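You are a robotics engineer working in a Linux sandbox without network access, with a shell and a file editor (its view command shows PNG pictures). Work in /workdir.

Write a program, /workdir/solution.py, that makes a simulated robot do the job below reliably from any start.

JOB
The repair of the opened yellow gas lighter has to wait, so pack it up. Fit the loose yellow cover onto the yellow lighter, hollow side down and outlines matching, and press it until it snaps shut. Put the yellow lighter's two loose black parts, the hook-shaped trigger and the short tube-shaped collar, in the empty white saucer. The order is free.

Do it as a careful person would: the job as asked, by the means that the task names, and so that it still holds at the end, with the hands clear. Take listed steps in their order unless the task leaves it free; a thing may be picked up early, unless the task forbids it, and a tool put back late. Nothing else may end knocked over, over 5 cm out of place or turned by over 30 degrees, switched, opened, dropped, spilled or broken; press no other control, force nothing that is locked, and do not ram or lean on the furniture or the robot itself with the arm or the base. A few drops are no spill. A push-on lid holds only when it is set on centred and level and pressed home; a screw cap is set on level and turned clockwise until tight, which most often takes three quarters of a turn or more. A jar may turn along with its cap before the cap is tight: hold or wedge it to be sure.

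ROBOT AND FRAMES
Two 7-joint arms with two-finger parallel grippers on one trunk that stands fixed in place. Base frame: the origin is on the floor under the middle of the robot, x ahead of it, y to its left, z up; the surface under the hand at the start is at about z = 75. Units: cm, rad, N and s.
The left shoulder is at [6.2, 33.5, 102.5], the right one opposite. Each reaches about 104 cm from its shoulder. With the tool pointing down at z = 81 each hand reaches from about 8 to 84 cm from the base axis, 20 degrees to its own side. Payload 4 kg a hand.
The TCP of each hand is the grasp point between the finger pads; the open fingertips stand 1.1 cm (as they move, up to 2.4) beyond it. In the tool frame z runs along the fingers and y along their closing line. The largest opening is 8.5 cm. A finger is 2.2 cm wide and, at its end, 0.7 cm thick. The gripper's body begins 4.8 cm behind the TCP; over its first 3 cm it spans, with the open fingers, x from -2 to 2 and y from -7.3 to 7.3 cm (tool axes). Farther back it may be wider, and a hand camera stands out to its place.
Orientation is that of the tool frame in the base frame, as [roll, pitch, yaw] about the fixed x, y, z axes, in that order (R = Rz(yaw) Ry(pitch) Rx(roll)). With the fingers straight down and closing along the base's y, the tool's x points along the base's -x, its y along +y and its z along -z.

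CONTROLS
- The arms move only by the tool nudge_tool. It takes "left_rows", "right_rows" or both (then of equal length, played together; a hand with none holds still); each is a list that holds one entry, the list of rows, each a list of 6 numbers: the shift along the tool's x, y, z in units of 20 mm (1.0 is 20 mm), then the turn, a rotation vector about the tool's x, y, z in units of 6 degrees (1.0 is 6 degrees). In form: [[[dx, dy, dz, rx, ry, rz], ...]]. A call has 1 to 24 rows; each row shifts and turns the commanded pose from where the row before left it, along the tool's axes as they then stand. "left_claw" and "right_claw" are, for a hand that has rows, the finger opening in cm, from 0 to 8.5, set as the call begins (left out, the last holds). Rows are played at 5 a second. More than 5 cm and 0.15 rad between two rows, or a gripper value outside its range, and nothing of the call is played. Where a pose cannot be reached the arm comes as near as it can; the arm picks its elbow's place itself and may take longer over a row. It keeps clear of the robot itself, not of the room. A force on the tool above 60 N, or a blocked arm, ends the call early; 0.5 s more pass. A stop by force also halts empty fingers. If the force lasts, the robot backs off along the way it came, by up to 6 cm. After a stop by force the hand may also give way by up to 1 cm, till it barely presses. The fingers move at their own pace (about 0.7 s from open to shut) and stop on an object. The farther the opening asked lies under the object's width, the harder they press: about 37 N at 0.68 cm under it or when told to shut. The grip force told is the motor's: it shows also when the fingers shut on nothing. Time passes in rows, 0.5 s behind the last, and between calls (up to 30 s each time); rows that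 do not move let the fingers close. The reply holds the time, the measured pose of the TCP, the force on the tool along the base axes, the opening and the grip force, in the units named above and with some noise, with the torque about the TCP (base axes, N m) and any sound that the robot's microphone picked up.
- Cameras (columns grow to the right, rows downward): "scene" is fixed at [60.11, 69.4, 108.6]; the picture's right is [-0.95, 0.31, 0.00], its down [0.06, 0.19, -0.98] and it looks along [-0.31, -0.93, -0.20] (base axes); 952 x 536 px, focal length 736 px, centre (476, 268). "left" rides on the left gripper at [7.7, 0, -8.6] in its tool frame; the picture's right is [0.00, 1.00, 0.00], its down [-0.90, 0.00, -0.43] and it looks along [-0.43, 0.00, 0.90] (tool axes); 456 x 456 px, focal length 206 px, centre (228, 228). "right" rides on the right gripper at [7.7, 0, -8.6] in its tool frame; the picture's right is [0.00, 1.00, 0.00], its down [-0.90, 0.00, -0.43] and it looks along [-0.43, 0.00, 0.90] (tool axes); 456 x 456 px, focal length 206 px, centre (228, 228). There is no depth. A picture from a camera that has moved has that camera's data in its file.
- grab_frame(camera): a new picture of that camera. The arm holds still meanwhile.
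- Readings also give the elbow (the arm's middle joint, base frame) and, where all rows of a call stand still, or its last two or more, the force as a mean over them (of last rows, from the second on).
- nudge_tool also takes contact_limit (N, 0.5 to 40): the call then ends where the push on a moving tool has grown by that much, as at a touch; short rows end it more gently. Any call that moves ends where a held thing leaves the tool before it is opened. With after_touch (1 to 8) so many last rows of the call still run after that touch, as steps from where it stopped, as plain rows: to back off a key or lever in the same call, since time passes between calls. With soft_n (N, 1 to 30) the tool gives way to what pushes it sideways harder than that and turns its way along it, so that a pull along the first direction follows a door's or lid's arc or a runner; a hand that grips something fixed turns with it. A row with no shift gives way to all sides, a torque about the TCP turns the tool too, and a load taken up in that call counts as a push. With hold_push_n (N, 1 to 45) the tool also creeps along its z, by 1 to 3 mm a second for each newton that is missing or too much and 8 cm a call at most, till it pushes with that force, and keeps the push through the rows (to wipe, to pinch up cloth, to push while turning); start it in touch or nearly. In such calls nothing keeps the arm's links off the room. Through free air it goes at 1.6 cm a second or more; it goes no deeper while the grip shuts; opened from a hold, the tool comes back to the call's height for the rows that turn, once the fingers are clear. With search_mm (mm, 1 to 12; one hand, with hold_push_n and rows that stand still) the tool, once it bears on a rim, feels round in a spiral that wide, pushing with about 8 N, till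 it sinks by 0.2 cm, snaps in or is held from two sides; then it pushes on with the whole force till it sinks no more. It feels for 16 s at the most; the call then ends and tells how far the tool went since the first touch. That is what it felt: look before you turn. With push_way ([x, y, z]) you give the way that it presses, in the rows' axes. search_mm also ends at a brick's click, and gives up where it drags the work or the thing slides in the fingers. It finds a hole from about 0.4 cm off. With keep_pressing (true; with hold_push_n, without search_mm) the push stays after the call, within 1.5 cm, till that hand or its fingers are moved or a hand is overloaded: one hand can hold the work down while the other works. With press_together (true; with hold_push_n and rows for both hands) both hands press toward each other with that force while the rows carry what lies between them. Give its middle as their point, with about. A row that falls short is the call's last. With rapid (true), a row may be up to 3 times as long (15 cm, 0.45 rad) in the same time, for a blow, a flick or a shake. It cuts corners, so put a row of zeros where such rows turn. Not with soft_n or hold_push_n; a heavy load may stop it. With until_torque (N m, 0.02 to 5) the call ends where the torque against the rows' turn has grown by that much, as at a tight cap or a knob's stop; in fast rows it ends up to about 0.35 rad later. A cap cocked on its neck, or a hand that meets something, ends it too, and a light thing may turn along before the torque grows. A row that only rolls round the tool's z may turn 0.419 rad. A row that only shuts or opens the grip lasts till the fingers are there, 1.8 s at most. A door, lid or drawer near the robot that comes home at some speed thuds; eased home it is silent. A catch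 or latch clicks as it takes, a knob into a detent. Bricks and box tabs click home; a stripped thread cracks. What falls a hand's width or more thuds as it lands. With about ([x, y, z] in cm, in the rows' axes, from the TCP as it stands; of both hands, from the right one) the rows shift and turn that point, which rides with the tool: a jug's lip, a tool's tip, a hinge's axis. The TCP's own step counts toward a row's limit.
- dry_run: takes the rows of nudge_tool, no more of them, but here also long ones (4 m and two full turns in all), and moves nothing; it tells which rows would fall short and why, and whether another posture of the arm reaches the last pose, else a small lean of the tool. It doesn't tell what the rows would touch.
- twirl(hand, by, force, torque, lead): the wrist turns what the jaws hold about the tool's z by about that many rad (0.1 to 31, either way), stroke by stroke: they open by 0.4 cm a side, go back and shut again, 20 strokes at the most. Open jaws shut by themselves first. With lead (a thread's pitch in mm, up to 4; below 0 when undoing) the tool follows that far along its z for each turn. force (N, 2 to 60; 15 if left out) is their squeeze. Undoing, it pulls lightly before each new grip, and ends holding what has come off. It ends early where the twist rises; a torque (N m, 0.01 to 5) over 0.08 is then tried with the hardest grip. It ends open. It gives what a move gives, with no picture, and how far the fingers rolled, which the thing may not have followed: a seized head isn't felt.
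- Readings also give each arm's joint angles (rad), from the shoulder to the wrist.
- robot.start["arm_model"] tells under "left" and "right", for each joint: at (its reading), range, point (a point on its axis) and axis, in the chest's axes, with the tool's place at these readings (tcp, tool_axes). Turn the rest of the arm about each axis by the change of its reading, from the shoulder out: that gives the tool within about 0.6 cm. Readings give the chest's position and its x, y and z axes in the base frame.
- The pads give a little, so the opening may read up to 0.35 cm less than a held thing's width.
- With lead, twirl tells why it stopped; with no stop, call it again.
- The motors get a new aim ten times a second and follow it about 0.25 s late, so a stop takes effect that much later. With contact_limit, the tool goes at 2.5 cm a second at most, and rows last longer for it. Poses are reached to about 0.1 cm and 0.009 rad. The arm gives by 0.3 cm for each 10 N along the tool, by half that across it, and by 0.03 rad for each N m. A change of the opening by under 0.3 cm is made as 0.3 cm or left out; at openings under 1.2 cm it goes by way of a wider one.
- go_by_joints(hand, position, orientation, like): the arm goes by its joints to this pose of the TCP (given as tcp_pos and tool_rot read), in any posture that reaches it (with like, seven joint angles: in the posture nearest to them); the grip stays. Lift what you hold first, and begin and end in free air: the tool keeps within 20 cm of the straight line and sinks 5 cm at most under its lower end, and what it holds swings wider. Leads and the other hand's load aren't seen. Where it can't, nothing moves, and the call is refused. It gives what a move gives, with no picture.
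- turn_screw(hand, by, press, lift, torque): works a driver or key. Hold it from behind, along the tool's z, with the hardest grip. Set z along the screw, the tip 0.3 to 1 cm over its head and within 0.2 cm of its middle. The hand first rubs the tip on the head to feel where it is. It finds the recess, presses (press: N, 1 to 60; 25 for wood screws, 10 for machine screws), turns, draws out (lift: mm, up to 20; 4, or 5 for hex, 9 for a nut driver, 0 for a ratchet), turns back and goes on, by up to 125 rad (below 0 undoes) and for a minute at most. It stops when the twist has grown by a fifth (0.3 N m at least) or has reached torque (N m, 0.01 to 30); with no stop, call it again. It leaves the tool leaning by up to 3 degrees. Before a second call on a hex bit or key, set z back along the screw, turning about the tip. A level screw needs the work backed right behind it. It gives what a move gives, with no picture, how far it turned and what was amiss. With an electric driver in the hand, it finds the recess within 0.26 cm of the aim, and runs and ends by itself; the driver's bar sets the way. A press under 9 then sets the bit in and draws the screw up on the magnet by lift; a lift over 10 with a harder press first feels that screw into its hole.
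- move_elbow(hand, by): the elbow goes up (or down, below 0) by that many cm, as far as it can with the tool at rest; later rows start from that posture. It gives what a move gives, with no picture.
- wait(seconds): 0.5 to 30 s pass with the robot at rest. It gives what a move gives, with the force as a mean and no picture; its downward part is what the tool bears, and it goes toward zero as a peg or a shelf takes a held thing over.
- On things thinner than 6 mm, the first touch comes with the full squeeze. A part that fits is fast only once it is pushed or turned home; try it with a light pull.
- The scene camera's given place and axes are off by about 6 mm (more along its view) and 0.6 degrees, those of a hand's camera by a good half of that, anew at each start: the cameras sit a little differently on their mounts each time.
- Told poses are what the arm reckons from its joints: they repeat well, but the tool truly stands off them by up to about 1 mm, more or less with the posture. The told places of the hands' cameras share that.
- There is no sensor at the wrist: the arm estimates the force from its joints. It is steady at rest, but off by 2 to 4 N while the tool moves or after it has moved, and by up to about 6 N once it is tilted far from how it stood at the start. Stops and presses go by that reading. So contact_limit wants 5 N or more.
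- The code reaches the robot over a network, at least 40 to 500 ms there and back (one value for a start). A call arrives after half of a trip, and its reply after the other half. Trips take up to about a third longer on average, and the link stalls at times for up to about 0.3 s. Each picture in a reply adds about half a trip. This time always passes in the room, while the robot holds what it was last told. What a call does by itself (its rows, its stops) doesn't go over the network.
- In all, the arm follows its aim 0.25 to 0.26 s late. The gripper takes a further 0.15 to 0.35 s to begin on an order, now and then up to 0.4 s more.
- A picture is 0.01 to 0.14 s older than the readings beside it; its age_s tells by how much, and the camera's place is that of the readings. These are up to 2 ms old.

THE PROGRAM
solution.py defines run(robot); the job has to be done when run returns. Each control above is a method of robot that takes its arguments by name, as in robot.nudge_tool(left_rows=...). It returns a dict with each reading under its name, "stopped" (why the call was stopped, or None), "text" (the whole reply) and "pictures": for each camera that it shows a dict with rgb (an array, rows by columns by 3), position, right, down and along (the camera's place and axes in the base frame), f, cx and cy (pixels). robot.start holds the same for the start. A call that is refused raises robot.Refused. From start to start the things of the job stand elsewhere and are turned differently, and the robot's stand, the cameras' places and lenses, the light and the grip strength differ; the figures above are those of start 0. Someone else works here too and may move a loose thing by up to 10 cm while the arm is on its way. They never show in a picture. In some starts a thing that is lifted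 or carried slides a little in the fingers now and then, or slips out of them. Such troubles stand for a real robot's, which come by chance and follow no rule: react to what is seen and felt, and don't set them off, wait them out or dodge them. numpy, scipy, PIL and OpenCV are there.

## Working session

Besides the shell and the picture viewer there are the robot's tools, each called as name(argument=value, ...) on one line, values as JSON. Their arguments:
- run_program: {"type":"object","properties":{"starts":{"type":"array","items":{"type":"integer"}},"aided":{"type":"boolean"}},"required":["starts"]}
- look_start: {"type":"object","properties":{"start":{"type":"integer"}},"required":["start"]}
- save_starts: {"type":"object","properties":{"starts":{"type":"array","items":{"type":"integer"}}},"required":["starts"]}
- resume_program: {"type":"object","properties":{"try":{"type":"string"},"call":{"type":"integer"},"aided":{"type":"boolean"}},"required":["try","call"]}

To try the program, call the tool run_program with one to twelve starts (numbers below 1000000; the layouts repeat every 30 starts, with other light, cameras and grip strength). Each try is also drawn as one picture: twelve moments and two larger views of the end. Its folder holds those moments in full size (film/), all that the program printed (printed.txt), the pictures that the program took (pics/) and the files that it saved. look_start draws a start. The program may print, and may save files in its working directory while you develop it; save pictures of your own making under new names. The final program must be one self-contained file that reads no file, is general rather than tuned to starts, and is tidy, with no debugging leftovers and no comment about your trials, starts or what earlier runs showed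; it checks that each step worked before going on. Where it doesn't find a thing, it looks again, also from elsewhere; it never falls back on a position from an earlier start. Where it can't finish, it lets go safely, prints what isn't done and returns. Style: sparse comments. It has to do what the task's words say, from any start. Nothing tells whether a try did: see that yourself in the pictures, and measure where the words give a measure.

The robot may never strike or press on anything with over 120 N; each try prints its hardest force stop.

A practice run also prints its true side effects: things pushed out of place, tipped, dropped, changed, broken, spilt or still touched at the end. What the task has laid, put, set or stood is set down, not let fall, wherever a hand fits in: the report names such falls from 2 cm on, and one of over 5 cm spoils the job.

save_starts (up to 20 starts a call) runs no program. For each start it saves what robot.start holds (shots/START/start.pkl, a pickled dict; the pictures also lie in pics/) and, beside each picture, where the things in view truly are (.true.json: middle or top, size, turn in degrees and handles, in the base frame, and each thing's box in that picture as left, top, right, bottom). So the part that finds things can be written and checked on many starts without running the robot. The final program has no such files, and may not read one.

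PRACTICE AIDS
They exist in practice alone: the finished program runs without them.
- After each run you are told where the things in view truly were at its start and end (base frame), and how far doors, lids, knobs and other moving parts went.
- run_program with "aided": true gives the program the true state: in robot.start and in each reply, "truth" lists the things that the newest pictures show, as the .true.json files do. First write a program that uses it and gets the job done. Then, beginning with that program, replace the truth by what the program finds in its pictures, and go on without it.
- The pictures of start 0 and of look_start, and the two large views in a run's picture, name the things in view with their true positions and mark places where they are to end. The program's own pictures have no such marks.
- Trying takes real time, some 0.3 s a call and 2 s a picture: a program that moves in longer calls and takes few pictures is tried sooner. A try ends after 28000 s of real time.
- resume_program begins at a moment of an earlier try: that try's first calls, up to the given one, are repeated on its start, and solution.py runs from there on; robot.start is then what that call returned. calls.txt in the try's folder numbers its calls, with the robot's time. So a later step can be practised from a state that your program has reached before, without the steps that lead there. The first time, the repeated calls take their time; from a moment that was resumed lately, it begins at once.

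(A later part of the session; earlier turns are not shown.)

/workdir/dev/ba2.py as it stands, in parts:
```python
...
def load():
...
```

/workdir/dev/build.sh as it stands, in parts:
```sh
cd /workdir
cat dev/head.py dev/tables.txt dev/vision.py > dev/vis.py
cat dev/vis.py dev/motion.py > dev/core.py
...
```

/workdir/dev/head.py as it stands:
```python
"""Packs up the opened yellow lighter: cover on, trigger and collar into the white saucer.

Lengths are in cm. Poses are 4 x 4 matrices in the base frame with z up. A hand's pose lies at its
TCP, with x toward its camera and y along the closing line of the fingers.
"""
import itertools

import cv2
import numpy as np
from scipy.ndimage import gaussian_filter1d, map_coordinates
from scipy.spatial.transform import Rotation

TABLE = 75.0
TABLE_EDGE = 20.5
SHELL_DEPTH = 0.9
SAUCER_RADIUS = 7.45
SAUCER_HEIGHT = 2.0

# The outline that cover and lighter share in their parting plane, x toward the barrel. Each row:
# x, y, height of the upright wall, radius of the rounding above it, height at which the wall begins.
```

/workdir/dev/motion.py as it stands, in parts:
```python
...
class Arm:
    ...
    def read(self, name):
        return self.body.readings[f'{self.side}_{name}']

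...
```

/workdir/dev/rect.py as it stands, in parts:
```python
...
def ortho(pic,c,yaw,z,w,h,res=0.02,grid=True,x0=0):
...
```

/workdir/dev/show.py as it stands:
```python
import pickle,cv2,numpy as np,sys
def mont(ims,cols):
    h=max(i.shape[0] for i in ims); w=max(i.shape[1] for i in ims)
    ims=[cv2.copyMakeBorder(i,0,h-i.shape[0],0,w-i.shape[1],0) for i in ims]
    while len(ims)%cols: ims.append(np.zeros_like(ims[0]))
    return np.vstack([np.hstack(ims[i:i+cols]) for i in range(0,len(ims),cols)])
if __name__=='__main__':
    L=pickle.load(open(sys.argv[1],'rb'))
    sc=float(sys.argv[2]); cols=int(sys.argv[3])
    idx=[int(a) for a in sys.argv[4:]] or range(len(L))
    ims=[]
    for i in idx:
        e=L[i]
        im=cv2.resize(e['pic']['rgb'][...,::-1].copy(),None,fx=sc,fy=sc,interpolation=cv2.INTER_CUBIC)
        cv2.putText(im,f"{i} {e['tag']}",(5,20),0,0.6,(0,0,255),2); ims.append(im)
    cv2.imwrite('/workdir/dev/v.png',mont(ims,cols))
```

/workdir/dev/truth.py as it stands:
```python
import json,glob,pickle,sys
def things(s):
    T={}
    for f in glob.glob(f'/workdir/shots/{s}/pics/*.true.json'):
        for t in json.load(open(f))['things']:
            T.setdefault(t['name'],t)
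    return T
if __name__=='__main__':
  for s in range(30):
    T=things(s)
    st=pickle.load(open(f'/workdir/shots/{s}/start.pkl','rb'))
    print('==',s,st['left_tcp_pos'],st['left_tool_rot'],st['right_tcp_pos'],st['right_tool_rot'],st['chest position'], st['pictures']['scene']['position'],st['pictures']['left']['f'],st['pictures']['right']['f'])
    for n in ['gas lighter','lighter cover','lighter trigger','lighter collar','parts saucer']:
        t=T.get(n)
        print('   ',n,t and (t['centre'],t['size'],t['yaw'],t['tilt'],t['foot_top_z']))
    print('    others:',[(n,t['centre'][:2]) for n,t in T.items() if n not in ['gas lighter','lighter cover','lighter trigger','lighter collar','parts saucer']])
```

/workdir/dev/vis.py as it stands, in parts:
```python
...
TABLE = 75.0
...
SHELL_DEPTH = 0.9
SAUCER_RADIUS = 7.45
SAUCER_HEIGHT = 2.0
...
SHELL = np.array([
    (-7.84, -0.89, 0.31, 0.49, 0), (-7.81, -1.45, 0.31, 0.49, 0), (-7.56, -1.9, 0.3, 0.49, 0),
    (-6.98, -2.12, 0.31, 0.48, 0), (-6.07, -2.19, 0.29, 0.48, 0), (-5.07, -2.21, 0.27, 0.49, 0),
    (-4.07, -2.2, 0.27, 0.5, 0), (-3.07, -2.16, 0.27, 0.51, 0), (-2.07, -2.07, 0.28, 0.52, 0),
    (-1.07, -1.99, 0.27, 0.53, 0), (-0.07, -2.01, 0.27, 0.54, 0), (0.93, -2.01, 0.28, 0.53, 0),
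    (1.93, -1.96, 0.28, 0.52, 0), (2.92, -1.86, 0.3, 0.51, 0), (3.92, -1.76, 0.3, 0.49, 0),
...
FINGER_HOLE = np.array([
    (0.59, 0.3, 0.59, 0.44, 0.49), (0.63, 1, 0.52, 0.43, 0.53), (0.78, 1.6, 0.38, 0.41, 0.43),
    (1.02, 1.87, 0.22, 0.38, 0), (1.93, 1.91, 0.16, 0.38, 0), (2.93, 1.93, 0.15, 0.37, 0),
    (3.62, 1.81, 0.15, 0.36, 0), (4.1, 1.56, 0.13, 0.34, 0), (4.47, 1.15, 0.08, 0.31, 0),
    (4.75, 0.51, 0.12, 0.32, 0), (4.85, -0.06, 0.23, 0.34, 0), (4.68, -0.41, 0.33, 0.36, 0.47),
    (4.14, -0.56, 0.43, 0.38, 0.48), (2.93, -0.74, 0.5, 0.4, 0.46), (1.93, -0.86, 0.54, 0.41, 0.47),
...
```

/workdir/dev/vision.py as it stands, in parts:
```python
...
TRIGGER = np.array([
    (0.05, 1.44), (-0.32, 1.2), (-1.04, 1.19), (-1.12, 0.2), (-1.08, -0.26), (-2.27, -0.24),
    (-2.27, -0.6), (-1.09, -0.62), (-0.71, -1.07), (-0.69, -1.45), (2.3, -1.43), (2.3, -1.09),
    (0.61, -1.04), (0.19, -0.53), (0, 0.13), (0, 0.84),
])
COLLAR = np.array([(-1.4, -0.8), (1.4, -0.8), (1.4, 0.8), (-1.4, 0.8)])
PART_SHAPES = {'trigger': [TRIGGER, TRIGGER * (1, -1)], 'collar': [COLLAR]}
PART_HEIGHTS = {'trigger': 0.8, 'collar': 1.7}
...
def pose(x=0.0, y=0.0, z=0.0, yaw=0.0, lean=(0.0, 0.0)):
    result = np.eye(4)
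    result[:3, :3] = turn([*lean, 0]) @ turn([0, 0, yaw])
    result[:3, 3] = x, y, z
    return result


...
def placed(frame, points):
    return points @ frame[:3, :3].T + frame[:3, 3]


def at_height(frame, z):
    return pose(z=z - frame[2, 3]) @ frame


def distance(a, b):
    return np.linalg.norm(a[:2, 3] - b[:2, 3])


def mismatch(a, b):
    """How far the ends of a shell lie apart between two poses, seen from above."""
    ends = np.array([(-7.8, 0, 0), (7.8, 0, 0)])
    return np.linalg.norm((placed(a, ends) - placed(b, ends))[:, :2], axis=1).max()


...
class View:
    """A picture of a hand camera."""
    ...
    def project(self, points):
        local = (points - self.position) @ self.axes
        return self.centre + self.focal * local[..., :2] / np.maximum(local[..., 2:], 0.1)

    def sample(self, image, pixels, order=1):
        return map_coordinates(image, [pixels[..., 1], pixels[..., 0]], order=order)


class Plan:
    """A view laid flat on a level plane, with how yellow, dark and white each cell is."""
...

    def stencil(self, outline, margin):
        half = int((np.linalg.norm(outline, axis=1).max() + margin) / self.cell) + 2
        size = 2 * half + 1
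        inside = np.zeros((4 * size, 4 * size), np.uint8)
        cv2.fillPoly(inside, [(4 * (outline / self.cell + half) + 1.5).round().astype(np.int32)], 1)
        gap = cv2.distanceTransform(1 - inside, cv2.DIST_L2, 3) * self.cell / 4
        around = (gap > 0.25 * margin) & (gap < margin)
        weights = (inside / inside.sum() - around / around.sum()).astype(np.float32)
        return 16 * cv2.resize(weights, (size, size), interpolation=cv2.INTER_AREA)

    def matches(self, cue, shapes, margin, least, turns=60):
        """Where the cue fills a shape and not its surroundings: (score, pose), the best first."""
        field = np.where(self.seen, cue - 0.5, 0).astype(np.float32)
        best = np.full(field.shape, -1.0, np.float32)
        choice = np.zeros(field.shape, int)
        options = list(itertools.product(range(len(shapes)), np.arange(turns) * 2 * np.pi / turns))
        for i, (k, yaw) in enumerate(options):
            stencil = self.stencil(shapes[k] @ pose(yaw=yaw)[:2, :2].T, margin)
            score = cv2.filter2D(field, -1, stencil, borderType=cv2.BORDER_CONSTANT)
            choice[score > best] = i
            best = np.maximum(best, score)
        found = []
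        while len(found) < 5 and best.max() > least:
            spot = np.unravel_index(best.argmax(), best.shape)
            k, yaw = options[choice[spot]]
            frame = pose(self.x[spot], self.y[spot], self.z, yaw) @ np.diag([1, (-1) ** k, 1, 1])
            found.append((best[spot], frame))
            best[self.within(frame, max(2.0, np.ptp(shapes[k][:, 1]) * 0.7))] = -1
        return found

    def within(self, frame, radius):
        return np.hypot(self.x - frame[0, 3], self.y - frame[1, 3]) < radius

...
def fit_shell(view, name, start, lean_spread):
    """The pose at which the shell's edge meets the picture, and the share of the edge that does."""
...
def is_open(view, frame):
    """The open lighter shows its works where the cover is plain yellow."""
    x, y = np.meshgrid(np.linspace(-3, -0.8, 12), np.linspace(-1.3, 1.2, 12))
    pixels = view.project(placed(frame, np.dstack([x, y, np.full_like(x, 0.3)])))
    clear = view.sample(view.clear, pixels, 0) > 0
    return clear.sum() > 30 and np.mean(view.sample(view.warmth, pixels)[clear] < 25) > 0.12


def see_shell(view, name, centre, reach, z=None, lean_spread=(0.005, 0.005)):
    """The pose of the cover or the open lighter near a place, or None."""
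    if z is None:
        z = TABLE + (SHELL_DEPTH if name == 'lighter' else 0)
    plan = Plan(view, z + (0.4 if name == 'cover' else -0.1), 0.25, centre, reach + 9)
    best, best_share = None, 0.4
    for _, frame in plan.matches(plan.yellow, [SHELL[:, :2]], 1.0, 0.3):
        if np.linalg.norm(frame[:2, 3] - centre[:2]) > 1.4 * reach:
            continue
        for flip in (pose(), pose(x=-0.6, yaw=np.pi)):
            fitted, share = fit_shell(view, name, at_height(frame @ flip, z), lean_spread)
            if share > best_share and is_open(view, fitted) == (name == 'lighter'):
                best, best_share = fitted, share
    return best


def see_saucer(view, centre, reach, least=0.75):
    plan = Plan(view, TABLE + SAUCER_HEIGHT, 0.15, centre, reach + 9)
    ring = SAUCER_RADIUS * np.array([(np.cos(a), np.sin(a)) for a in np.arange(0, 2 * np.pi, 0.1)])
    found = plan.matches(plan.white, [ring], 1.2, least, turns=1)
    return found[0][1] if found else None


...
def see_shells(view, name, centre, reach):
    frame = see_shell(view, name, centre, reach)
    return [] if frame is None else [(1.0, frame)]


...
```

```bash
cd /workdir; grep -v '^see_parts' runs/009_start4/trace.txt | cut -c1-230 | sed -n 14,200p
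```

```text
look 4 <54.16 -7.88 103.06 y-0.2 l-0.1,-16.8>
go (right <54.00 -0.00 103.00 y0.0 l0.0,-17.2> 8.50 4.00)  -> True t27 z102.95 o8.51 g0 F[0.7, 0.1, -0.4]   
look 5 <54.17 0.10 103.09 y-0.1 l-0.1,-17.1>
see_shell (#1 cover [39.17 14.03] 32)  -> <37.29 13.44 75.17 y-90.0 l0.1,0.0> 
see_shell (#0 cover [39.17 14.03] 32)  -> <37.31 13.49 75.11 y-90.1 l0.0,-0.0> 
see_shell (#3 cover [ 39.3 -23.9] 32)  -> <37.27 14.14 74.97 y-89.7 l0.1,0.0> 
see_shell (#2 cover [ 39.3 -23.9] 32)  -> <37.16 14.37 74.75 y-89.7 l-0.0,0.0> 
see_shell (#5 cover [56.71 -7.91] 32)  -> <37.21 13.94 74.86 y-90.2 l0.0,0.0> 
see_shell (#4 cover [56.71 -7.91] 32)  -> None 
see_shell (#1 lighter [39.17 14.03] 32)  -> <32.28 0.24 76.14 y0.4 l0.1,0.2> 
see_shell (#0 lighter [39.17 14.03] 32)  -> <31.77 0.02 75.72 y178.3 l0.0,-0.0> 
see_shell (#3 lighter [ 39.3 -23.9] 32)  -> <32.26 0.81 75.90 y0.2 l-0.1,0.1> 
see_shell (#2 lighter [ 39.3 -23.9] 32)  -> <32.18 0.89 75.82 y0.1 l-0.0,0.1> 
see_shell (#5 lighter [56.71 -7.91] 32)  -> <32.00 0.64 75.32 y-0.2 l-0.0,-0.1> 
see_shell (#4 lighter [56.71 -7.91] 32)  -> <34.85 0.82 76.30 y-178.8 l-0.0,0.0> 
go (right <37.31 13.09 82.50 y89.9 l0.0,0.0> 8.50 4.00)  -> True t46 z82.47 o8.51 g0 F[-0.8, 1.4, 0.6]   
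look 6 <37.41 13.20 82.52 y90.0 l0.0,-0.1>
see_shell (#6 cover [37.31 13.49] 12) {'lean_spread': '(0.10 0.10)'} -> <37.28 13.65 75.13 y-89.7 l-0.3,-0.5> 
go (right <37.29 13.25 78.95 y90.3 l0.0,0.0>) {'claw': '5.60'} -> True t49 z78.96 o5.63 g0 F[-1.0, -2.1, 2.0]   lig[38.1, 0.5, 75.7]/0.0/0 cov[37.5, 13.7, 75.5]/-90.0/0
go (right <37.29 13.25 76.15 y90.3 l0.0,0.0>) {'step': '0.12', 'contact_limit': '5.00'} -> False t54 z76.97 o5.63 g0 F[0.5, 0.4, 2.6] stopped in row 21 (right hand): the force on the tool change  lig[38.1, 0.5, 75.7]/0.0/0 cov[37.
go (right <37.29 13.25 77.33 y90.3 l0.0,0.0>)  -> True t55 z77.35 o5.63 g0 F[0.4, 0.5, 0.4]   lig[38.1, 0.5, 75.7]/0.0/0 cov[37.5, 13.7, 75.5]/-90.0/0
set_claw (right 0)  -> None t57 z77.39 o4.19 g38 F[1.9, 1.1, 3.1]   lig[38.1, 0.5, 75.7]/0.0/0 cov[37.3, 13.7, 75.5]/-91.0/0
pick ( right <0.40 0.00 2.35 y180.0 l0.0,0.0>)  -> True 
go (right <37.29 13.25 80.35 y90.3 l0.0,0.0>) {'step': '1'} -> True t59 z80.37 o4.19 g39 F[-0.6, 0.2, -0.3]   
go (right <27.56 6.65 80.35 y-1.7 l0.0,-0.0>) {'step': '3'} -> True t62 z80.32 o4.19 g38 F[-0.2, 0.0, 0.9]   
look 7 <27.74 6.72 80.39 y-1.6 l-0.0,0.3>
held_cover ( #7 <0.40 0.00 -2.35 y-180.0 l0.0,-0.0>)  -> <0.35 0.34 -2.17 y178.6 l-0.0,-0.2> 
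see_shell (#7 lighter [31.77  0.02] 12)  -> <32.52 0.78 76.08 y0.3 l0.0,0.2> 
go (right <36.90 7.30 80.34 y-179.7 l0.0,0.2>) {'step': '3'} -> True t70 z80.34 o4.19 g39 F[-0.7, -0.3, 0.0]   
look 8 <36.91 7.35 80.33 y-179.9 l-0.1,0.3>
held_cover ( #8 <0.35 0.34 -2.17 y178.6 l-0.0,-0.2>)  -> <0.34 0.34 -2.22 y178.6 l0.0,0.2> 
see_shell (#8 lighter [32.52  0.78] 12)  -> <32.60 0.17 75.99 y0.3 l-0.1,-0.0> 
sight_lighter ( right <0.40 0.00 2.35 y180.0 l0.0,0.0> <0.40 0.00 -2.35 y-180.0 l0.0,-0.0>)  -> <0.34 0.34 -2.22 y178.6 l0.0,0.2> 
go (right <32.94 0.53 80.20 y-178.3 l-0.1,0.2>) {'step': '2'} -> True t74 z80.21 o4.19 g38 F[0.3, 0.0, -0.6]   
go (right <32.94 0.53 79.10 y-178.3 l-0.1,0.2>) {'step': '0.40'} -> True t75 z79.11 o4.19 g39 F[0.1, -0.9, 1.4]   lig[38.1, 0.5, 75.7]/0.0/0 cov[32.5, 0.5, 77.2]/0.0/1
look 9 <32.96 0.53 79.09 y-178.5 l-0.1,0.5>
held_cover ( #9 <0.34 0.34 -2.22 y178.6 l0.0,0.2>)  -> <0.34 0.34 -2.23 y178.6 l-0.2,0.1> 
go (right <32.91 0.52 78.81 y-178.2 l-0.0,-0.2>)  -> True t76 z78.72 o4.19 g39 F[0.1, -0.8, 1.5]   lig[38.1, 0.5, 75.7]/0.0/0 cov[32.5, 0.4, 76.8]/0.0/0
go (right <32.91 0.52 77.71 y-178.2 l-0.0,-0.2>) {'step': '0.08', 'contact_limit': '5.00'} -> False t79 z78.40 o4.19 g38 F[-1.2, -0.5, 2.2] stopped in row 9 (right hand): the force on the tool changed  lig[38.1, 0.5, 75.7]/0.0/0 c
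lower_cover ( right <0.34 0.34 -2.22 y178.6 l0.0,0.2>)  -> True 
go (right <32.90 0.51 76.90 y-178.5 l-0.0,-0.0>) {'step': '0.10', 'contact_limit': '22'} -> False t82 z78.32 o4.19 g39 F[-1.1, -1.6, 1.4] stopped in row 13 (right hand): the force on the tool change snap lig[38.1, 0.5, 75.7]/0.0/0
set_claw (right 5.39)  -> None t84 z78.32 o5.41 g0 F[-1.4, -1.4, 0.4]   lig[38.1, 0.5, 75.7]/0.0/0 cov[32.5, 0.5, 76.4]/0.0/0
go (right <32.87 0.56 82.50 y-178.5 l-0.0,-0.4>)  -> True t85 z82.48 o5.38 g0 F[0.5, 0.0, -1.2]   
look 10 <32.91 0.57 82.47 y-178.5 l-0.0,0.1>
see_shell (#10 cover [32.6   0.17] 12 75.99)  -> <32.61 0.22 76.07 y0.1 l0.1,-0.1> 
see_shell (#10 lighter [32.6   0.17] 12)  -> None 
check ( right)  -> True 
see_saucer (#1 [39.17 14.03] 32)  -> None 
see_saucer (#0 [39.17 14.03] 32)  -> None 
see_saucer (#3 [ 39.3 -23.9] 32)  -> <31.45 -46.00 77.00 y0.0 l0.0,0.0> 
see_saucer (#2 [ 39.3 -23.9] 32)  -> <31.45 -45.85 77.00 y0.0 l0.0,0.0> 
see_saucer (#5 [56.71 -7.91] 32)  -> None 
see_saucer (#4 [56.71 -7.91] 32)  -> None 
go (right <27.85 -44.09 91.00 y-26.1 l0.0,0.0> 8.50 4.00)  -> True t95 z91.00 o8.51 g0 F[-1.4, 1.1, -0.4]   
look 11 <28.35 -44.10 91.03 y-25.9 l-0.3,0.2>
see_saucer (#11 [ 31.45 -45.85] 12 0.65)  -> <31.45 -45.70 77.00 y0.0 l0.0,0.0> 
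parts_in_saucer (#11 <31.45 -45.70 77.00 y0.0 l0.0,0.0>)  -> set() 
choose_grip ( trigger <28.15 -26.95 75.40 y-105.0 l0.0,0.0>)  -> (right <28.23 -26.65 77.39 y75.0 l-16.6,4.4> 4.60 0) 
go (right <28.23 -26.65 82.50 y75.0 l-16.6,4.4> 8.50 4.00)  -> True t107 z82.42 o8.51 g0 F[0.8, -0.9, 2.0]   
look 12 <28.56 -26.56 82.43 y75.3 l-16.8,4.7>
choose_grip ( trigger <28.05 -27.15 75.40 y-108.0 l0.0,0.0> #)  -> (right <28.14 -26.86 77.39 y72.0 l-16.3,5.3> 4.60 0) 
find ( trigger)  -> (right <28.14 -26.86 77.39 y72.0 l-16.3,5.3> 4.60 0) 
go (right <28.14 -26.86 79.39 y72.0 l-16.3,5.3>) {'claw': '4.60'} -> True t110 z79.34 o4.64 g0 F[1.0, 0.5, 0.2]   lig[38.1, 0.5, 75.7]/0.0/0 cov[32.5, 0.5, 76.4]/0.0/0
go (right <28.14 -26.86 76.59 y72.0 l-16.3,5.3>) {'step': '0.14', 'contact_limit': '5.00'} -> False t114 z77.40 o4.64 g0 F[-0.6, -0.3, 1.2] stopped in row 17 (right hand): the force on the tool change  lig[38.1, 0.5, 75.7]/0.0/0 c
go (right <28.14 -26.86 77.69 y72.0 l-16.3,5.3>)  -> True t115 z77.68 o4.64 g0 F[-0.1, 0.6, 0.9]   lig[38.1, 0.5, 75.7]/0.0/0 cov[32.5, 0.5, 76.4]/0.0/0
set_claw (right 0)  -> None t117 z77.69 o0.00 g30 F[-0.4, 1.0, 0.2]   lig[38.1, 0.5, 75.7]/0.0/0 cov[32.5, 0.5, 76.4]/0.0/0
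set_claw (right 4.60)  -> None t119 z77.69 o4.61 g0 F[-0.3, 1.1, 0.2]   lig[38.1, 0.5, 75.7]/0.0/0 cov[32.5, 0.5, 76.4]/0.0/0
set_claw (right 5.81)  -> None t121 z77.69 o5.79 g0 F[-0.5, 1.0, 0.2]   lig[38.1, 0.5, 75.7]/0.0/0 cov[32.5, 0.5, 76.4]/0.0/0
go (right <28.14 -26.86 82.50 y72.0 l-16.3,5.3>)  -> True t122 z82.52 o5.79 g0 F[-0.8, -1.0, 0.0]   
pick ( trigger right <28.14 -26.86 77.39 y72.0 l-16.3,5.3> 4.60 0)  -> False 
go (right <27.84 -43.96 91.00 y-25.8 l0.0,0.0> 8.50 4.00)  -> True t126 z90.98 o8.51 g0 F[-0.3, 0.3, -0.1]   
look 13 <27.98 -43.96 91.01 y-25.9 l0.0,0.2>
see_saucer (#13 [ 31.45 -45.7 ] 12 0.65)  -> <31.45 -45.70 77.00 y0.0 l0.0,0.0> 
parts_in_saucer (#13 <31.45 -45.70 77.00 y0.0 l0.0,0.0>)  -> set() 
go (right <27.84 -43.96 92.00 y-25.8 l0.0,0.0>)  -> True t127 z92.02 o8.51 g0 F[-1.1, -1.1, -0.3]   
go (right <32.00 -48.00 103.00 y0.0 l0.0,0.0>)  -> True t129 z102.94 o8.51 g0 F[-1.2, -1.1, -0.5]   
go (left <35.00 23.00 105.00 y34.4 l0.0,0.0> 8.50 4.00)  -> True t131 z104.93 o8.51 g0 F[-0.4, 0.2, 1.5]   
look 14 <34.84 22.92 104.97 y34.3 l0.0,0.2>
go (left <35.00 31.00 105.00 y34.4 l0.0,0.0> 8.50 4.00)  -> True t133 z105.02 o8.51 g0 F[0.6, -1.3, 1.8]   
look 15 <34.84 31.01 105.08 y34.3 l-0.1,0.1>
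go (left <35.00 31.00 105.00 y34.4 l0.0,0.0>)  -> True t134 z105.00 o8.51 g0 F[0.2, -0.9, 1.3]   
go (left <32.00 48.00 103.00 y0.0 l0.0,0.0>)  -> True t136 z103.02 o8.51 g0 F[-0.2, -0.4, 2.2]   
go (right <35.00 -15.00 105.00 y34.4 l0.0,0.0> 8.50 4.00)  -> True t139 z104.95 o8.51 g0 F[-0.9, -1.8, 0.1]   
look 16 <35.10 -14.95 104.95 y34.4 l0.1,0.3>
go (right <35.00 -7.00 105.00 y34.4 l0.0,0.0> 8.50 4.00)  -> True t140 z104.99 o8.51 g0 F[0.4, -0.5, -0.3]   
look 17 <35.09 -6.88 105.05 y34.5 l0.1,0.3>
go (right <51.00 1.00 105.00 y35.6 l0.0,-17.2> 8.50 4.00)  -> True t143 z104.93 o8.51 g0 F[-2.1, -2.1, 1.5]   
look 18 <51.08 1.09 104.97 y35.7 l0.1,-17.0>
go (right <51.00 9.00 105.00 y35.6 l0.0,-17.2> 8.50 4.00)  -> True t144 z104.97 o8.51 g0 F[-0.5, -1.6, -0.2]   
look 19 <51.04 9.13 105.02 y35.7 l0.1,-17.0>
choose_grip ( trigger <34.06 -20.51 75.40 y-105.0 l0.0,0.0>)  -> (right <34.06 -20.51 77.40 y75.0 l0.0,0.0> 4.60 0) 
go (right <34.06 -20.51 82.50 y75.0 l0.0,0.0> 8.50 4.00)  -> True t155 z82.44 o8.51 g0 F[-0.7, -0.8, 0.4]   
look 20 <34.06 -20.46 82.48 y74.9 l-0.1,0.2>
choose_grip ( trigger <34.06 -20.61 75.40 y-108.0 l0.0,0.0> #)  -> (right <34.06 -20.61 77.40 y72.0 l0.0,0.0> 4.60 0) 
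find ( trigger)  -> (right <34.06 -20.61 77.40 y72.0 l0.0,0.0> 4.60 0) 
go (right <34.06 -20.61 79.16 y72.0 l0.0,0.0>) {'claw': '4.60'} -> True t158 z79.16 o4.61 g0 F[-1.5, -0.1, -0.2]   lig[38.1, 0.5, 75.7]/0.0/0 cov[32.5, 0.5, 76.4]/0.0/0
go (right <34.06 -20.61 76.36 y72.0 l0.0,0.0>) {'step': '0.14', 'contact_limit': '5.00'} -> False t162 z77.17 o4.61 g0 F[-0.8, -0.8, 1.5] stopped in row 16 (right hand): the force on the tool change  lig[38.1, 0.5, 75.7]/0.0/0 cov
go (right <34.06 -20.61 77.46 y72.0 l0.0,0.0>)  -> True t163 z77.42 o4.61 g0 F[0.3, 0.2, 0.2]   lig[38.1, 0.5, 75.7]/0.0/0 cov[32.5, 0.5, 76.4]/0.0/0
set_claw (right 0)  -> None t165 z77.45 o2.82 g39 F[-0.5, 0.7, 0.7]   lig[38.1, 0.5, 75.7]/0.0/0 cov[32.5, 0.5, 76.4]/0.0/0
go (right <34.06 -20.61 80.86 y72.0 l0.0,0.0>) {'step': '1'} -> True t167 z80.91 o2.82 g39 F[-0.7, -0.5, -0.8]   
pick ( trigger right <34.06 -20.61 77.40 y72.0 l0.0,0.0> 4.60 0)  -> True 
go (right <25.98 -43.05 80.86 y-25.8 l0.0,0.0>) {'step': '3'} -> True t170 z80.78 o2.75 g39 F[0.1, 0.6, -0.2]   
look 21 <26.10 -43.06 80.81 y-25.6 l0.1,0.4>
see_saucer (#21 [ 31.45 -45.7 ] 12 0.45)  -> <31.60 -45.70 77.00 y0.0 l0.0,0.0> 
go (right <30.95 -47.05 80.86 y-25.7 l0.0,0.0>) {'step': '2'} -> True t172 z80.77 o2.75 g39 F[-1.0, -0.2, -0.1]   
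go (right <30.95 -47.05 76.00 y-25.7 l0.0,0.0>) {'step': '0.20', 'contact_limit': '5.00'} -> False t176 z78.01 o2.75 g39 F[-1.2, 0.5, 1.8] stopped in row 17 (right hand): the force on the tool change  lig[38.1, 0.5, 75.7]/0.0/0
set_claw (right 3.95)  -> None t178 z78.01 o3.90 g0 F[-1.2, 0.3, 1.3]   lig[38.1, 0.5, 75.7]/0.0/0
go (right <30.93 -47.07 82.50 y-25.5 l0.1,0.2>)  -> True t179 z82.53 o3.90 g0 F[-0.2, -0.3, -0.1]   
go (right <27.99 -43.96 91.00 y-25.7 l0.0,0.0> 8.50 4.00)  -> True t181 z90.95 o8.51 g0 F[-0.1, -1.2, -0.2]   
look 22 <28.13 -43.95 90.98 y-25.9 l0.1,0.2>
see_saucer (#22 [ 31.6 -45.7] 12 0.65)  -> <31.45 -45.70 77.00 y0.0 l0.0,0.0> 
parts_in_saucer (#22 <31.45 -45.70 77.00 y0.0 l0.0,0.0>)  -> {'trigger'} 
choose_grip ( collar <34.21 -19.91 75.85 y0.0 l0.0,0.0>)  -> (right <34.21 -19.91 77.40 y0.0 l0.0,0.0> 3.30 0) 
go (right <34.21 -19.91 82.50 y0.0 l0.0,0.0> 8.50 4.00)  -> True t188 z82.42 o8.51 g0 F[-0.2, -1.0, 0.4]   
look 23 <34.40 -19.86 82.49 y-0.2 l0.1,-0.0>
choose_grip ( collar <68.41 -11.21 75.85 y0.0 l0.0,0.0>)  -> (right <68.41 -11.21 77.40 y0.0 l0.0,0.0> 3.30 0) 
go (right <68.41 -11.21 82.50 y0.0 l0.0,0.0> 8.50 4.00)  -> True t192 z82.63 o8.51 g0 F[-1.4, 0.2, -0.1]   
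look 24 <68.67 -11.27 82.64 y-0.2 l0.1,0.2>
choose_grip ( collar <68.51 -11.21 75.85 y6.0 l0.0,0.0> #)  -> (right <68.51 -11.21 77.40 y6.0 l0.0,0.0> 3.30 0) 
find ( collar)  -> (right <68.51 -11.21 77.40 y6.0 l0.0,0.0> 3.30 0) 
go (right <68.51 -11.21 79.32 y6.0 l0.0,0.0>) {'claw': '3.30'} -> True t195 z79.40 o3.36 g0 F[0.5, -1.0, -0.2]   lig[38.1, 0.5, 75.7]/0.0/0
go (right <68.51 -11.21 76.52 y6.0 l0.0,0.0>) {'step': '0.14', 'contact_limit': '5.00'} -> False t200 z77.45 o3.36 g0 F[0.2, -0.7, 2.4] stopped in row 17 (right hand): the force on the tool change  lig[38.1, 0.5, 75.7]/0.0/0
go (right <68.51 -11.21 77.63 y6.0 l0.0,0.0>)  -> True t201 z77.53 o3.36 g0 F[0.4, -0.2, 0.7]   lig[38.1, 0.5, 75.7]/0.0/0
set_claw (right 0)  -> None t204 z77.54 o1.60 g38 F[0.2, 0.1, 0.9]   lig[38.1, 0.5, 75.7]/0.0/0
go (right <68.51 -11.21 81.03 y6.0 l0.0,0.0>) {'step': '1'} -> True t205 z80.99 o1.60 g39 F[-0.4, -1.0, -1.9]   
pick ( collar right <68.51 -11.21 77.40 y6.0 l0.0,0.0> 3.30 0)  -> True 
go (right <25.98 -43.05 81.03 y-25.8 l0.0,0.0>) {'step': '3'} -> True t209 z80.93 o1.60 g39 F[1.5, 0.3, -0.1]   
look 25 <25.99 -42.88 80.96 y-25.9 l-0.0,0.5>
see_saucer (#25 [ 31.45 -45.7 ] 12 0.45)  -> <31.60 -45.70 77.00 y0.0 l0.0,0.0> 
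go (right <32.68 -43.44 81.03 y-25.7 l0.0,0.0>) {'step': '2'} -> True t211 z80.90 o1.60 g39 F[-0.9, -0.5, 1.8]   
go (right <32.68 -43.44 76.00 y-25.7 l0.0,0.0>) {'step': '0.20', 'contact_limit': '5.00'} -> False t215 z78.38 o1.60 g39 F[-1.4, -1.3, 2.3] stopped in row 17 (right hand): the force on the tool change  lig[38.1, 0.5, 75.7]/0.0/0 c
set_claw (right 2.80)  -> None t218 z78.33 o2.82 g0 F[-1.1, -1.9, 2.5]   lig[38.1, 0.5, 75.7]/0.0/0 cov[32.5, 0.5, 76.4]/0.0/0
go (right <32.59 -43.29 82.50 y-25.8 l-0.0,0.1>)  -> True t219 z82.41 o2.82 g0 F[-1.3, -0.5, -1.5]   
go (right <27.99 -43.96 91.00 y-25.7 l0.0,0.0> 8.50 4.00)  -> True t220 z90.84 o8.51 g0 F[-0.1, -1.0, -0.9]   
look 26 <28.03 -43.91 90.87 y-25.8 l-0.0,0.2>
see_saucer (#26 [ 31.6 -45.7] 12 0.65)  -> <31.75 -45.10 77.00 y0.0 l0.0,0.0> 
parts_in_saucer (#26 <31.75 -45.10 77.00 y0.0 l0.0,0.0>)  -> {'trigger', 'collar'} 
go (left <32.00 48.00 103.00 y0.0 l0.0,0.0>)  -> True t222 z103.02 o8.51 g0 F[0.3, 0.8, 1.8]   
go (left <32.00 48.00 103.00 y0.0 l0.0,0.0>)  -> True t223 z103.02 o8.51 g0 F[0.2, 0.8, 1.7]   
go (right <27.99 -43.96 92.00 y-25.7 l0.0,0.0>)  -> True t224 z91.89 o8.51 g0 F[-0.1, 0.3, -0.8]   
go (right <32.00 -48.00 103.00 y0.0 l0.0,0.0>)  -> True t226 z102.88 o8.51 g0 F[-1.0, 0.9, -1.5]   
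```

View /workdir/runs/009_start4/film.png

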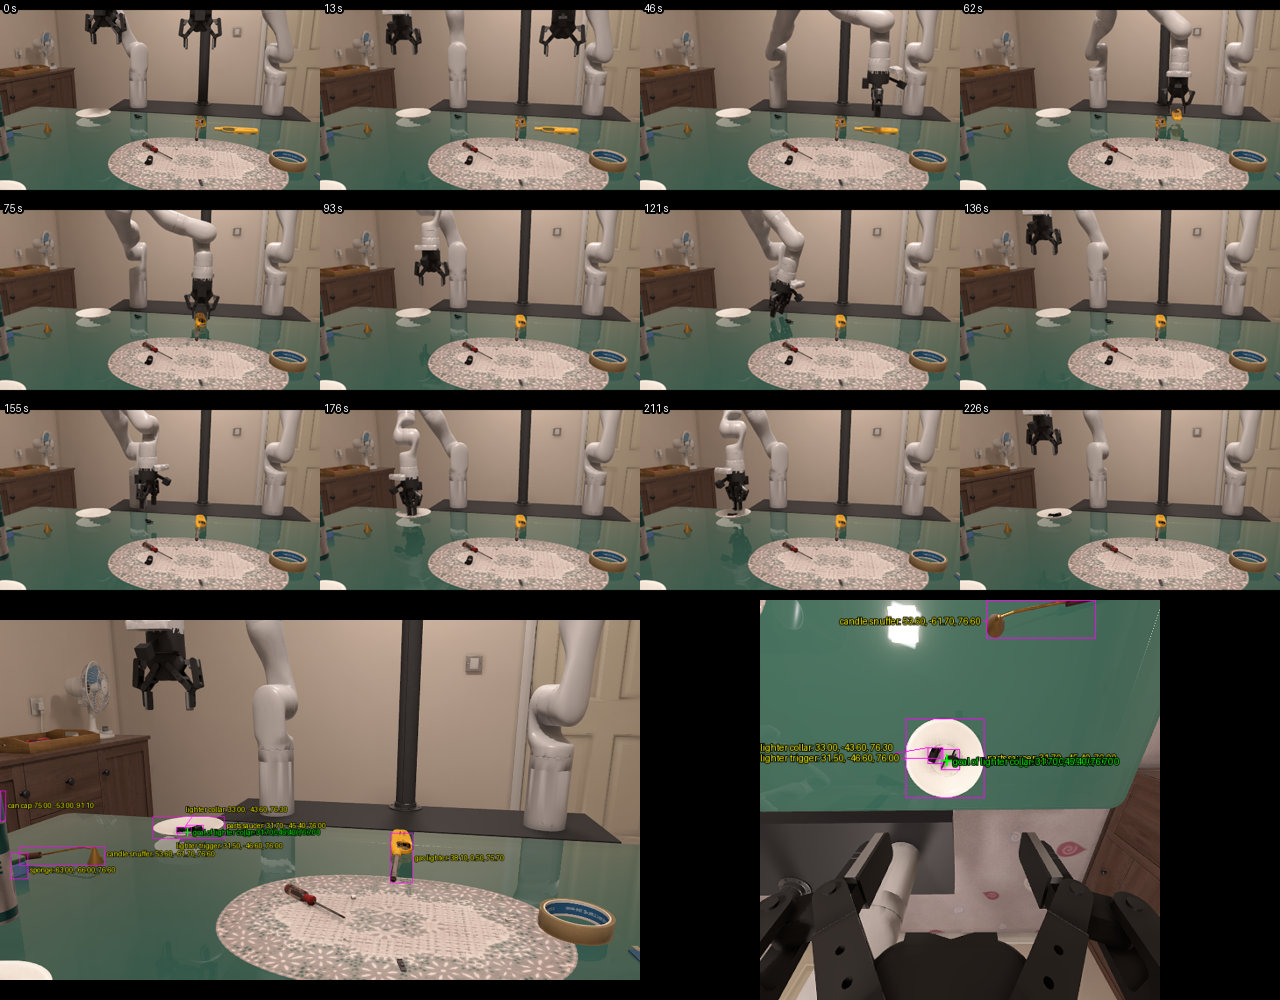

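```bash
cd /workdir; python3 - <<'E'
s=open('dev/vision.py').read()
s=s.replace("PART_SHAPES = {'trigger': [TRIGGER, TRIGGER * (1, -1)], 'collar': [COLLAR]}","PART_SHAPES = {'trigger': [TRIGGER], 'collar': [COLLAR]}")
old=s[s.index("    def stencil("):s.index("    def within(")]
new='''    def stencil(self, rings, margin):
        half = int((np.linalg.norm(rings[0], axis=1).max() + margin) / self.cell) + 2
        size = 2 * half + 1
        inside = np.zeros((4 * size, 4 * size), np.uint8)
        cv2.fillPoly(inside, [(4 * (ring / self.cell + half) + 1.5).round().astype(np.int32) for ring in rings], 1)
        gap = cv2.distanceTransform(1 - inside, cv2.DIST_L2, 3) * self.cell / 4
        around = (gap > 0.25 * margin) & (gap < margin)
        weights = (inside / inside.sum() - around / around.sum()).astype(np.float32)
        return 16 * cv2.resize(weights, (size, size), interpolation=cv2.INTER_AREA)

    def matches(self, cue, rings, margin, least, turns=60, faces=(1,)):
        """Where the cue fills a shape and not its surroundings: (score, pose), the best first."""
        field = np.where(self.seen, cue - 0.5, 0).astype(np.float32)
        best = np.full(field.shape, -1.0, np.float32)
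        choice = np.zeros(field.shape, int)
        options = [pose(yaw=2 * np.pi * i / turns) @ np.diag([1, face, 1, 1])
                   for face in faces for i in range(turns)]
        for i, option in enumerate(options):
            stencil = self.stencil([ring[:, :2] @ option[:2, :2].T for ring in rings], margin)
            score = cv2.filter2D(field, -1, stencil, borderType=cv2.BORDER_CONSTANT)
            choice[score > best] = i
            best = np.maximum(best, score)
        found = []
        while len(found) < 6 and best.max() > least:
            spot = np.unravel_index(best.argmax(), best.shape)
            frame = pose(self.x[spot], self.y[spot], self.z) @ options[choice[spot]]
            found.append((best[spot], frame))
            best[self.within(frame, max(2.0, 0.7 * np.ptp(rings[0][:, 1])))] = -1
        return found

    def parts(self, name, least):
        faces = (1, -1) if name == 'trigger' else (1,)
        return self.matches(self.dark, [PART_SHAPES[name]], 0.7, least, faces=faces)

'''
s=s.replace(old,new)
s=s.replace("PART_SHAPES = {'trigger': [TRIGGER], 'collar': [COLLAR]}","PART_SHAPES = {'trigger': TRIGGER, 'collar': COLLAR}")
old=s[s.index("def see_shell("):s.index("def see_saucer(")]
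new='''def see_shells(view, name, centre, reach, z=None, lean_spread=(0.005, 0.005)):
    """The cover or the open lighter near a place: (score, pose), the best first."""
    if z is None:
        z = TABLE + (SHELL_DEPTH if name == 'lighter' else 0)
    plan = Plan(view, z + (0.4 if name == 'cover' else -0.1), 0.25, centre, reach + 9)
    found = []
    for score, frame in plan.matches(plan.yellow, [SHELL, FINGER_HOLE], 1.2, 0.35):
        if np.linalg.norm(frame[:2, 3] - centre[:2]) < 1.4 * reach:
            fitted, share = fit_shell(view, name, at_height(frame, z), lean_spread)
            if share > 0.4 and is_open(view, fitted) == (name == 'lighter'):
                found.append((score + share, fitted))
    return sorted(found, key=lambda item: -item[0])


def best(found):
    return found[0][1] if found else None


'''
s=s.replace(old,new)
s=s[:s.index("def see_saucer(")]+'''def see_saucers(view, centre, reach, least=0.7):
    plan = Plan(view, TABLE + SAUCER_HEIGHT, 0.15, centre, reach + 9)
    rim = SAUCER_RADIUS * np.array([(np.cos(a), np.sin(a)) for a in np.arange(0, 2 * np.pi, 0.1)])
    return plan.matches(plan.white, [rim], 1.2, least, turns=1)


def see_parts(view, name, centre, reach):
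    return Plan(view, TABLE + PART_HEIGHTS[name] / 2, 0.15, centre, reach + 3).parts(name, 0.42)


def confirm_parts(view, name, centre):
    """The poses near a place where a dark thing of the part's shape and size lies, and their plan."""
    plan = Plan(view, TABLE + PART_HEIGHTS[name] / 2, 0.1, centre, 15)
    rivals = [match for other in PART_SHAPES if other != name for match in plan.parts(other, 0.6)]
    _, blobs = cv2.connectedComponents(((plan.dark > 0.5) & plan.seen).astype(np.uint8))
    frames = []
    for score, frame in plan.parts(name, 0.62):
        beaten = any(rival > score and distance(place, frame) < 2 for rival, place in rivals)
        area = np.isin(blobs, blobs[plan.within(frame, 1.0) & (blobs > 0)]).sum() * plan.cell ** 2
        if not beaten and 2.8 < area < 8.5:
            frames.append(frame)
    return frames, plan


def parts_in_saucer(view, saucer):
    plan = Plan(view, TABLE + 1.0, 0.1, saucer[:2, 3], 10)
    plan.dark *= plan.within(saucer, SAUCER_RADIUS - 0.8) & plan.seen
    area = plan.dark.sum() * plan.cell ** 2
    if area < 2.0:
        return set()
    if area > 7.0:
        return set(PART_SHAPES)
    return {max(PART_SHAPES, key=lambda name: plan.parts(name, -1)[0][0])}
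'''
s=s.replace("        best = np.full","        scores = np.full").replace("choice[score > best] = i\n            best = np.maximum(best, score)","choice[score > scores] = i\n            scores = np.maximum(scores, score)").replace("best.max()","scores.max()").replace("best.argmax(), best.shape","scores.argmax(), scores.shape").replace("(best[spot]","(scores[spot]").replace("            best[self.within","            scores[self.within")
open('dev/vision.py','w').write(s)
E
cat dev/head.py dev/tables.txt dev/vision.py > dev/vis.py
cat > dev/t1.py <<'E'
import sys,time,pickle; sys.path.insert(0,'dev')
from vis import *
from truth import things
cv2.setNumThreads(1)
def tp(T,n):
    t=T[n]; return pose(*t['centre'][:2],75,np.radians(t['yaw']))
def vis(v,f):
    p=v.project(placed(f,np.array([(-7,0,0),(7,0,0)]))); return (v.sample(v.clear,p,0)>0).all()
for s in range(int(sys.argv[1]),int(sys.argv[2])):
    st=pickle.load(open(f'shots/{s}/start.pkl','rb')); T=things(s); out=f'{s} '
    for h in('left','right'):
        v=View(st['pictures'][h],8.5); c=v.position[:2]+v.axes[:2,2]*15
        for n,f in (('cover',tp(T,'lighter cover')),('lighter',tp(T,'gas lighter')@pose(x=-5.65))):
            out+=f"| {n[0]}{'+' if vis(v,f) else '-'} "+' '.join('%.2f:%.1f'%(sc,mismatch(r,f)) for sc,r in see_shells(v,n,c,32))
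    print(out)
E
export OMP_NUM_THREADS=1; (python3 dev/t1.py 0 15 > /tmp/a.txt &  python3 dev/t1.py 15 30 > /tmp/b.txt; wait); cat /tmp/a.txt /tmp/b.txt
```

```text
0 | c+ 1.98:0.3 1.81:24.8| l+ | c- | l- 
1 | c+ 1.99:0.6 1.69:24.4| l+ | c- | l+ 1.77:0.6
2 | c+ 1.97:0.2| l- 1.07:0.3| c- | l- 
3 | c+ 1.97:0.5| l+ 1.83:0.5| c- 1.61:0.9| l+ 1.87:0.7
4 | c+ 1.99:0.4 1.86:24.4| l+ | c- | l+ 1.78:0.2
5 | c+ 1.97:0.2| l+ 1.75:0.0| c- | l+ 1.71:0.2
6 | c+ 1.97:0.3| l+ 1.88:0.2| c- 1.68:29.1 1.35:0.4| l+ 
7 | c+ 1.95:0.5| l- 1.19:0.4| c- | l+ 1.84:0.3
8 | c+ 1.96:0.5| l- 1.38:0.5| c- | l+ 1.81:0.4
9 | c+ 1.98:0.3| l+ 1.88:0.3| c- | l+ 1.83:0.4
10 | c+ 1.95:0.6| l- | c- | l- 
11 | c+ 1.95:0.4| l+ | c- | l+ 1.84:0.6
12 | c+ 1.97:0.1| l+ 1.84:0.1| c- | l+ 1.81:0.4
13 | c+ 1.97:0.2 0.87:1.3| l+ 1.69:0.2| c- | l+ 1.62:0.2
14 | c+ 1.94:0.3 1.70:28.2| l+ | c- | l+ 1.79:0.3
15 | c+ 1.98:0.3| l- 1.60:0.3| c- | l- 
16 | c+ 1.91:0.7| l- 1.55:0.7| c- | l- 1.28:0.5
17 | c+ 1.97:0.4| l+ 1.77:0.5| c- 0.85:25.0| l- 
18 | c+ 1.96:0.3| l- 1.34:0.3| c- | l- 
19 | c+ 1.97:0.1 1.84:24.6| l+ | c- | l- 
20 | c+ 1.96:0.4| l+ 1.72:0.4| c- | l- 
21 | c+ 1.97:0.6| l+ 1.81:0.6| c- | l- 
22 | c+ 1.89:0.4| l+ 1.81:0.3| c- 1.28:0.7| l+ 1.80:0.7
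23 | c+ 1.98:0.2 1.82:24.9| l+ | c- | l+ 1.85:0.3
24 | c+ 1.77:25.3| l+ 1.55:24.1| c- | l+ 1.85:0.3
25 | c+ 1.88:0.2| l+ 1.86:0.1| c- | l+ 1.79:0.3
26 | c+ 1.98:0.4| l- 1.09:0.4| c- | l+ 1.76:0.3
27 | c+ 2.00:0.5 1.65:39.9| l+ | c- | l+ 1.64:0.5
28 | c+ 1.96:0.4| l- 1.62:0.4| c- | l+ 1.83:0.2
29 | c+ 1.96:0.8| l+ 1.68:0.7| c- 1.44:0.5| l+ 1.86:0.3
```

```bash
cd /workdir; python3 - <<'E'
import pickle,cv2,numpy as np,sys
sys.path.insert(0,'dev')
from truth import things
from rect import *
ims=[]
for s,h in ((0,'left'),(1,'left'),(4,'left'),(24,'left'),(27,'left'),(6,'right'),(12,'left'),(9,'left')):
    st=pickle.load(open(f'shots/{s}/start.pkl','rb')); T=things(s)
    t=T['gas lighter']; y=np.radians(t['yaw']); c=np.array(t['centre'][:2])-2*np.array([np.cos(y),np.sin(y)])
    ims.append(ortho(st['pictures'][h],c,y,75.8,26,6,res=0.04,grid=False))
    t=T['lighter cover']; y=np.radians(t['yaw']); c=np.array(t['centre'][:2])+3.65*np.array([np.cos(y),np.sin(y)])
    ims.append(ortho(st['pictures'][h],c,y,75.4,26,6,res=0.04,grid=False))
cv2.imwrite('dev/v.png',mont(ims,2))
E
```

```text
(no output)
```

View /workdir/dev/v.png

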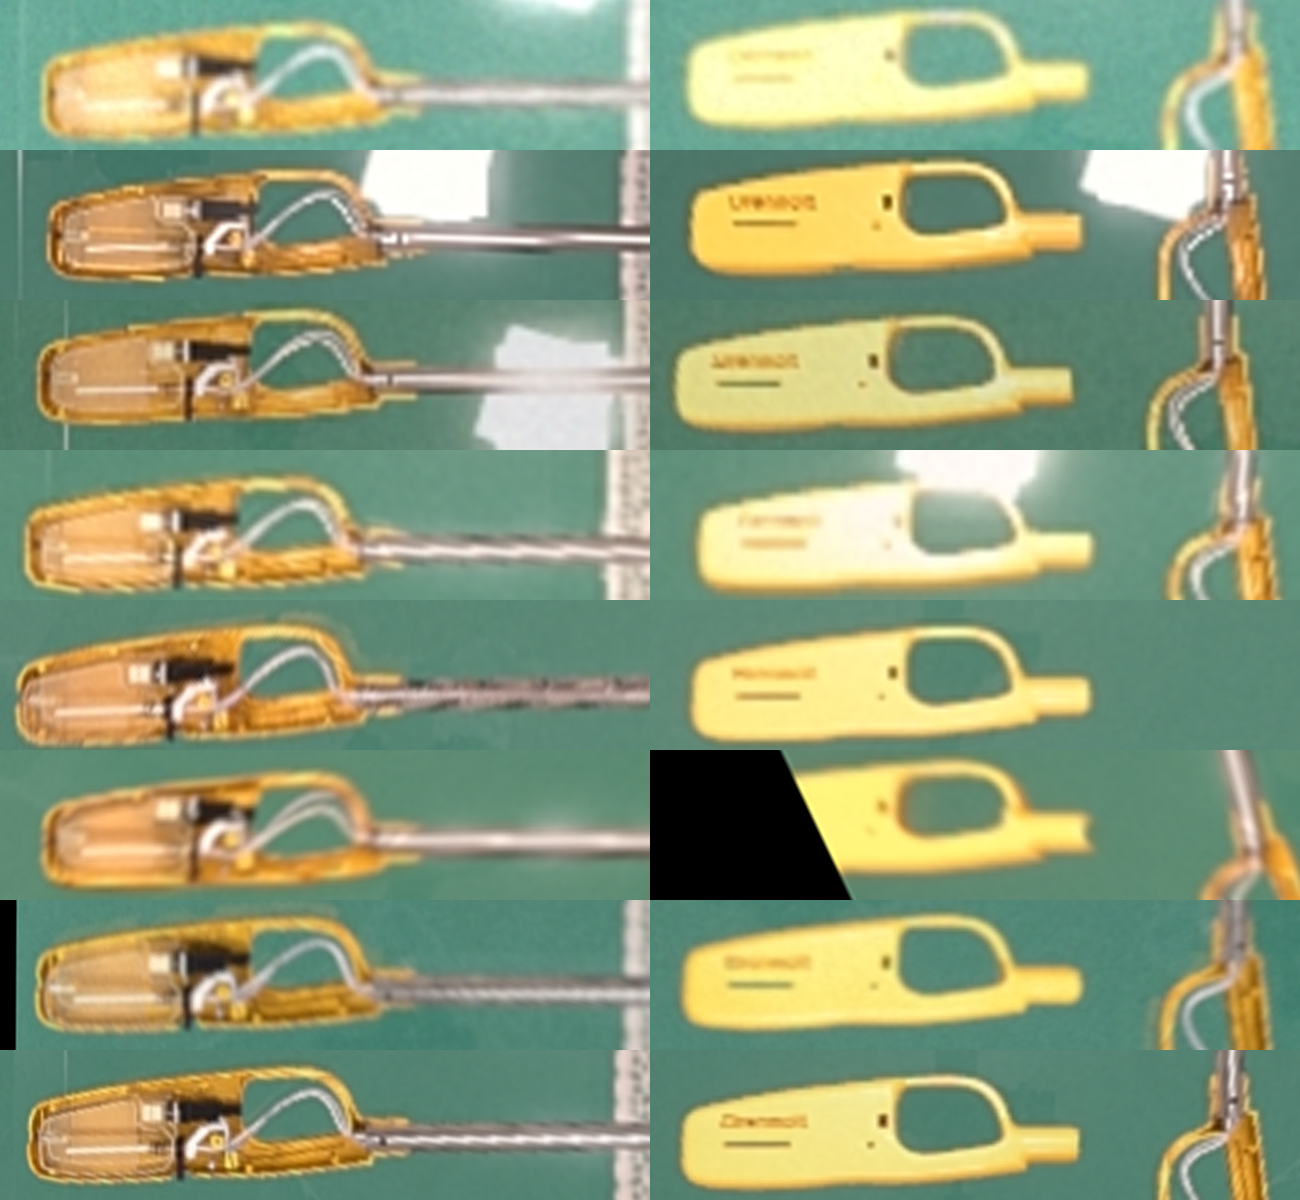

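```bash
cd /workdir; cat > dev/t3.py <<'E'
import sys,time,pickle; sys.path.insert(0,'dev')
from vis import *
from truth import things
def tp(T,n,z):
    t=T[n]; return pose(*t['centre'][:2],z,np.radians(t['yaw']))
def feat(view,frame):
    o=[]
    for ys in ((0.4,1.0),(-1.4,-0.2)):
        x,y=np.meshgrid(np.linspace(-1.8,-0.4,8),np.linspace(*ys,6))
        p=view.project(placed(frame,np.dstack([x,y,np.full_like(x,0.3)])))
        if (view.sample(view.clear,p,0)>0).mean()<1: return None
        o+=[np.median(view.sample(view.rgb[...,0],p)),np.median(view.sample(view.warmth,p))]
    return o[0]/o[2],o[1],o[1]/o[0]
F={'cover':[],'lighter':[]}
def add(v,T):
    for n,f in (('cover',tp(T,'lighter cover',75)),('lighter',tp(T,'gas lighter',75.9)@pose(x=-5.65))):
        if feat(v,f) is None: continue
        g,sh=fit_shell(v,n,f,(0.005,0.005))
        if sh>0.4 and feat(v,g): F[n].append(feat(v,g))
for s in range(30):
    st=pickle.load(open(f'shots/{s}/start.pkl','rb')); T=things(s)
    for h in('left','right'): add(View(st['pictures'][h],8.5),T)
for s in (1,4,5,12,16,28):
    for e in pickle.load(open(f'runs/008_start{s}/log.pkl','rb')): add(View(e['pic'],8.5),things(s))
np.set_printoptions(precision=2,suppress=True)
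for n in F: print(n,len(F[n])); print(np.percentile(F[n],[0,2,10,50,90,98,100],axis=0).T)
E
python3 dev/t3.py
```

```text
cover 116
[[  0.91   0.96   1.     1.     1.01   1.03   1.14]
 [ 21.3   47.    84.54 130.47 179.37 199.71 203.43]
 [  0.08   0.18   0.36   0.53   0.8    0.86   0.87]]
lighter 150
[[ 0.14  0.15  0.19  0.27  0.83  1.    1.26]
 [-6.79 -0.36  2.9   8.68 20.5  30.51 34.4 ]
 [-0.16 -0.01  0.05  0.21  0.38  0.46  0.53]]
```

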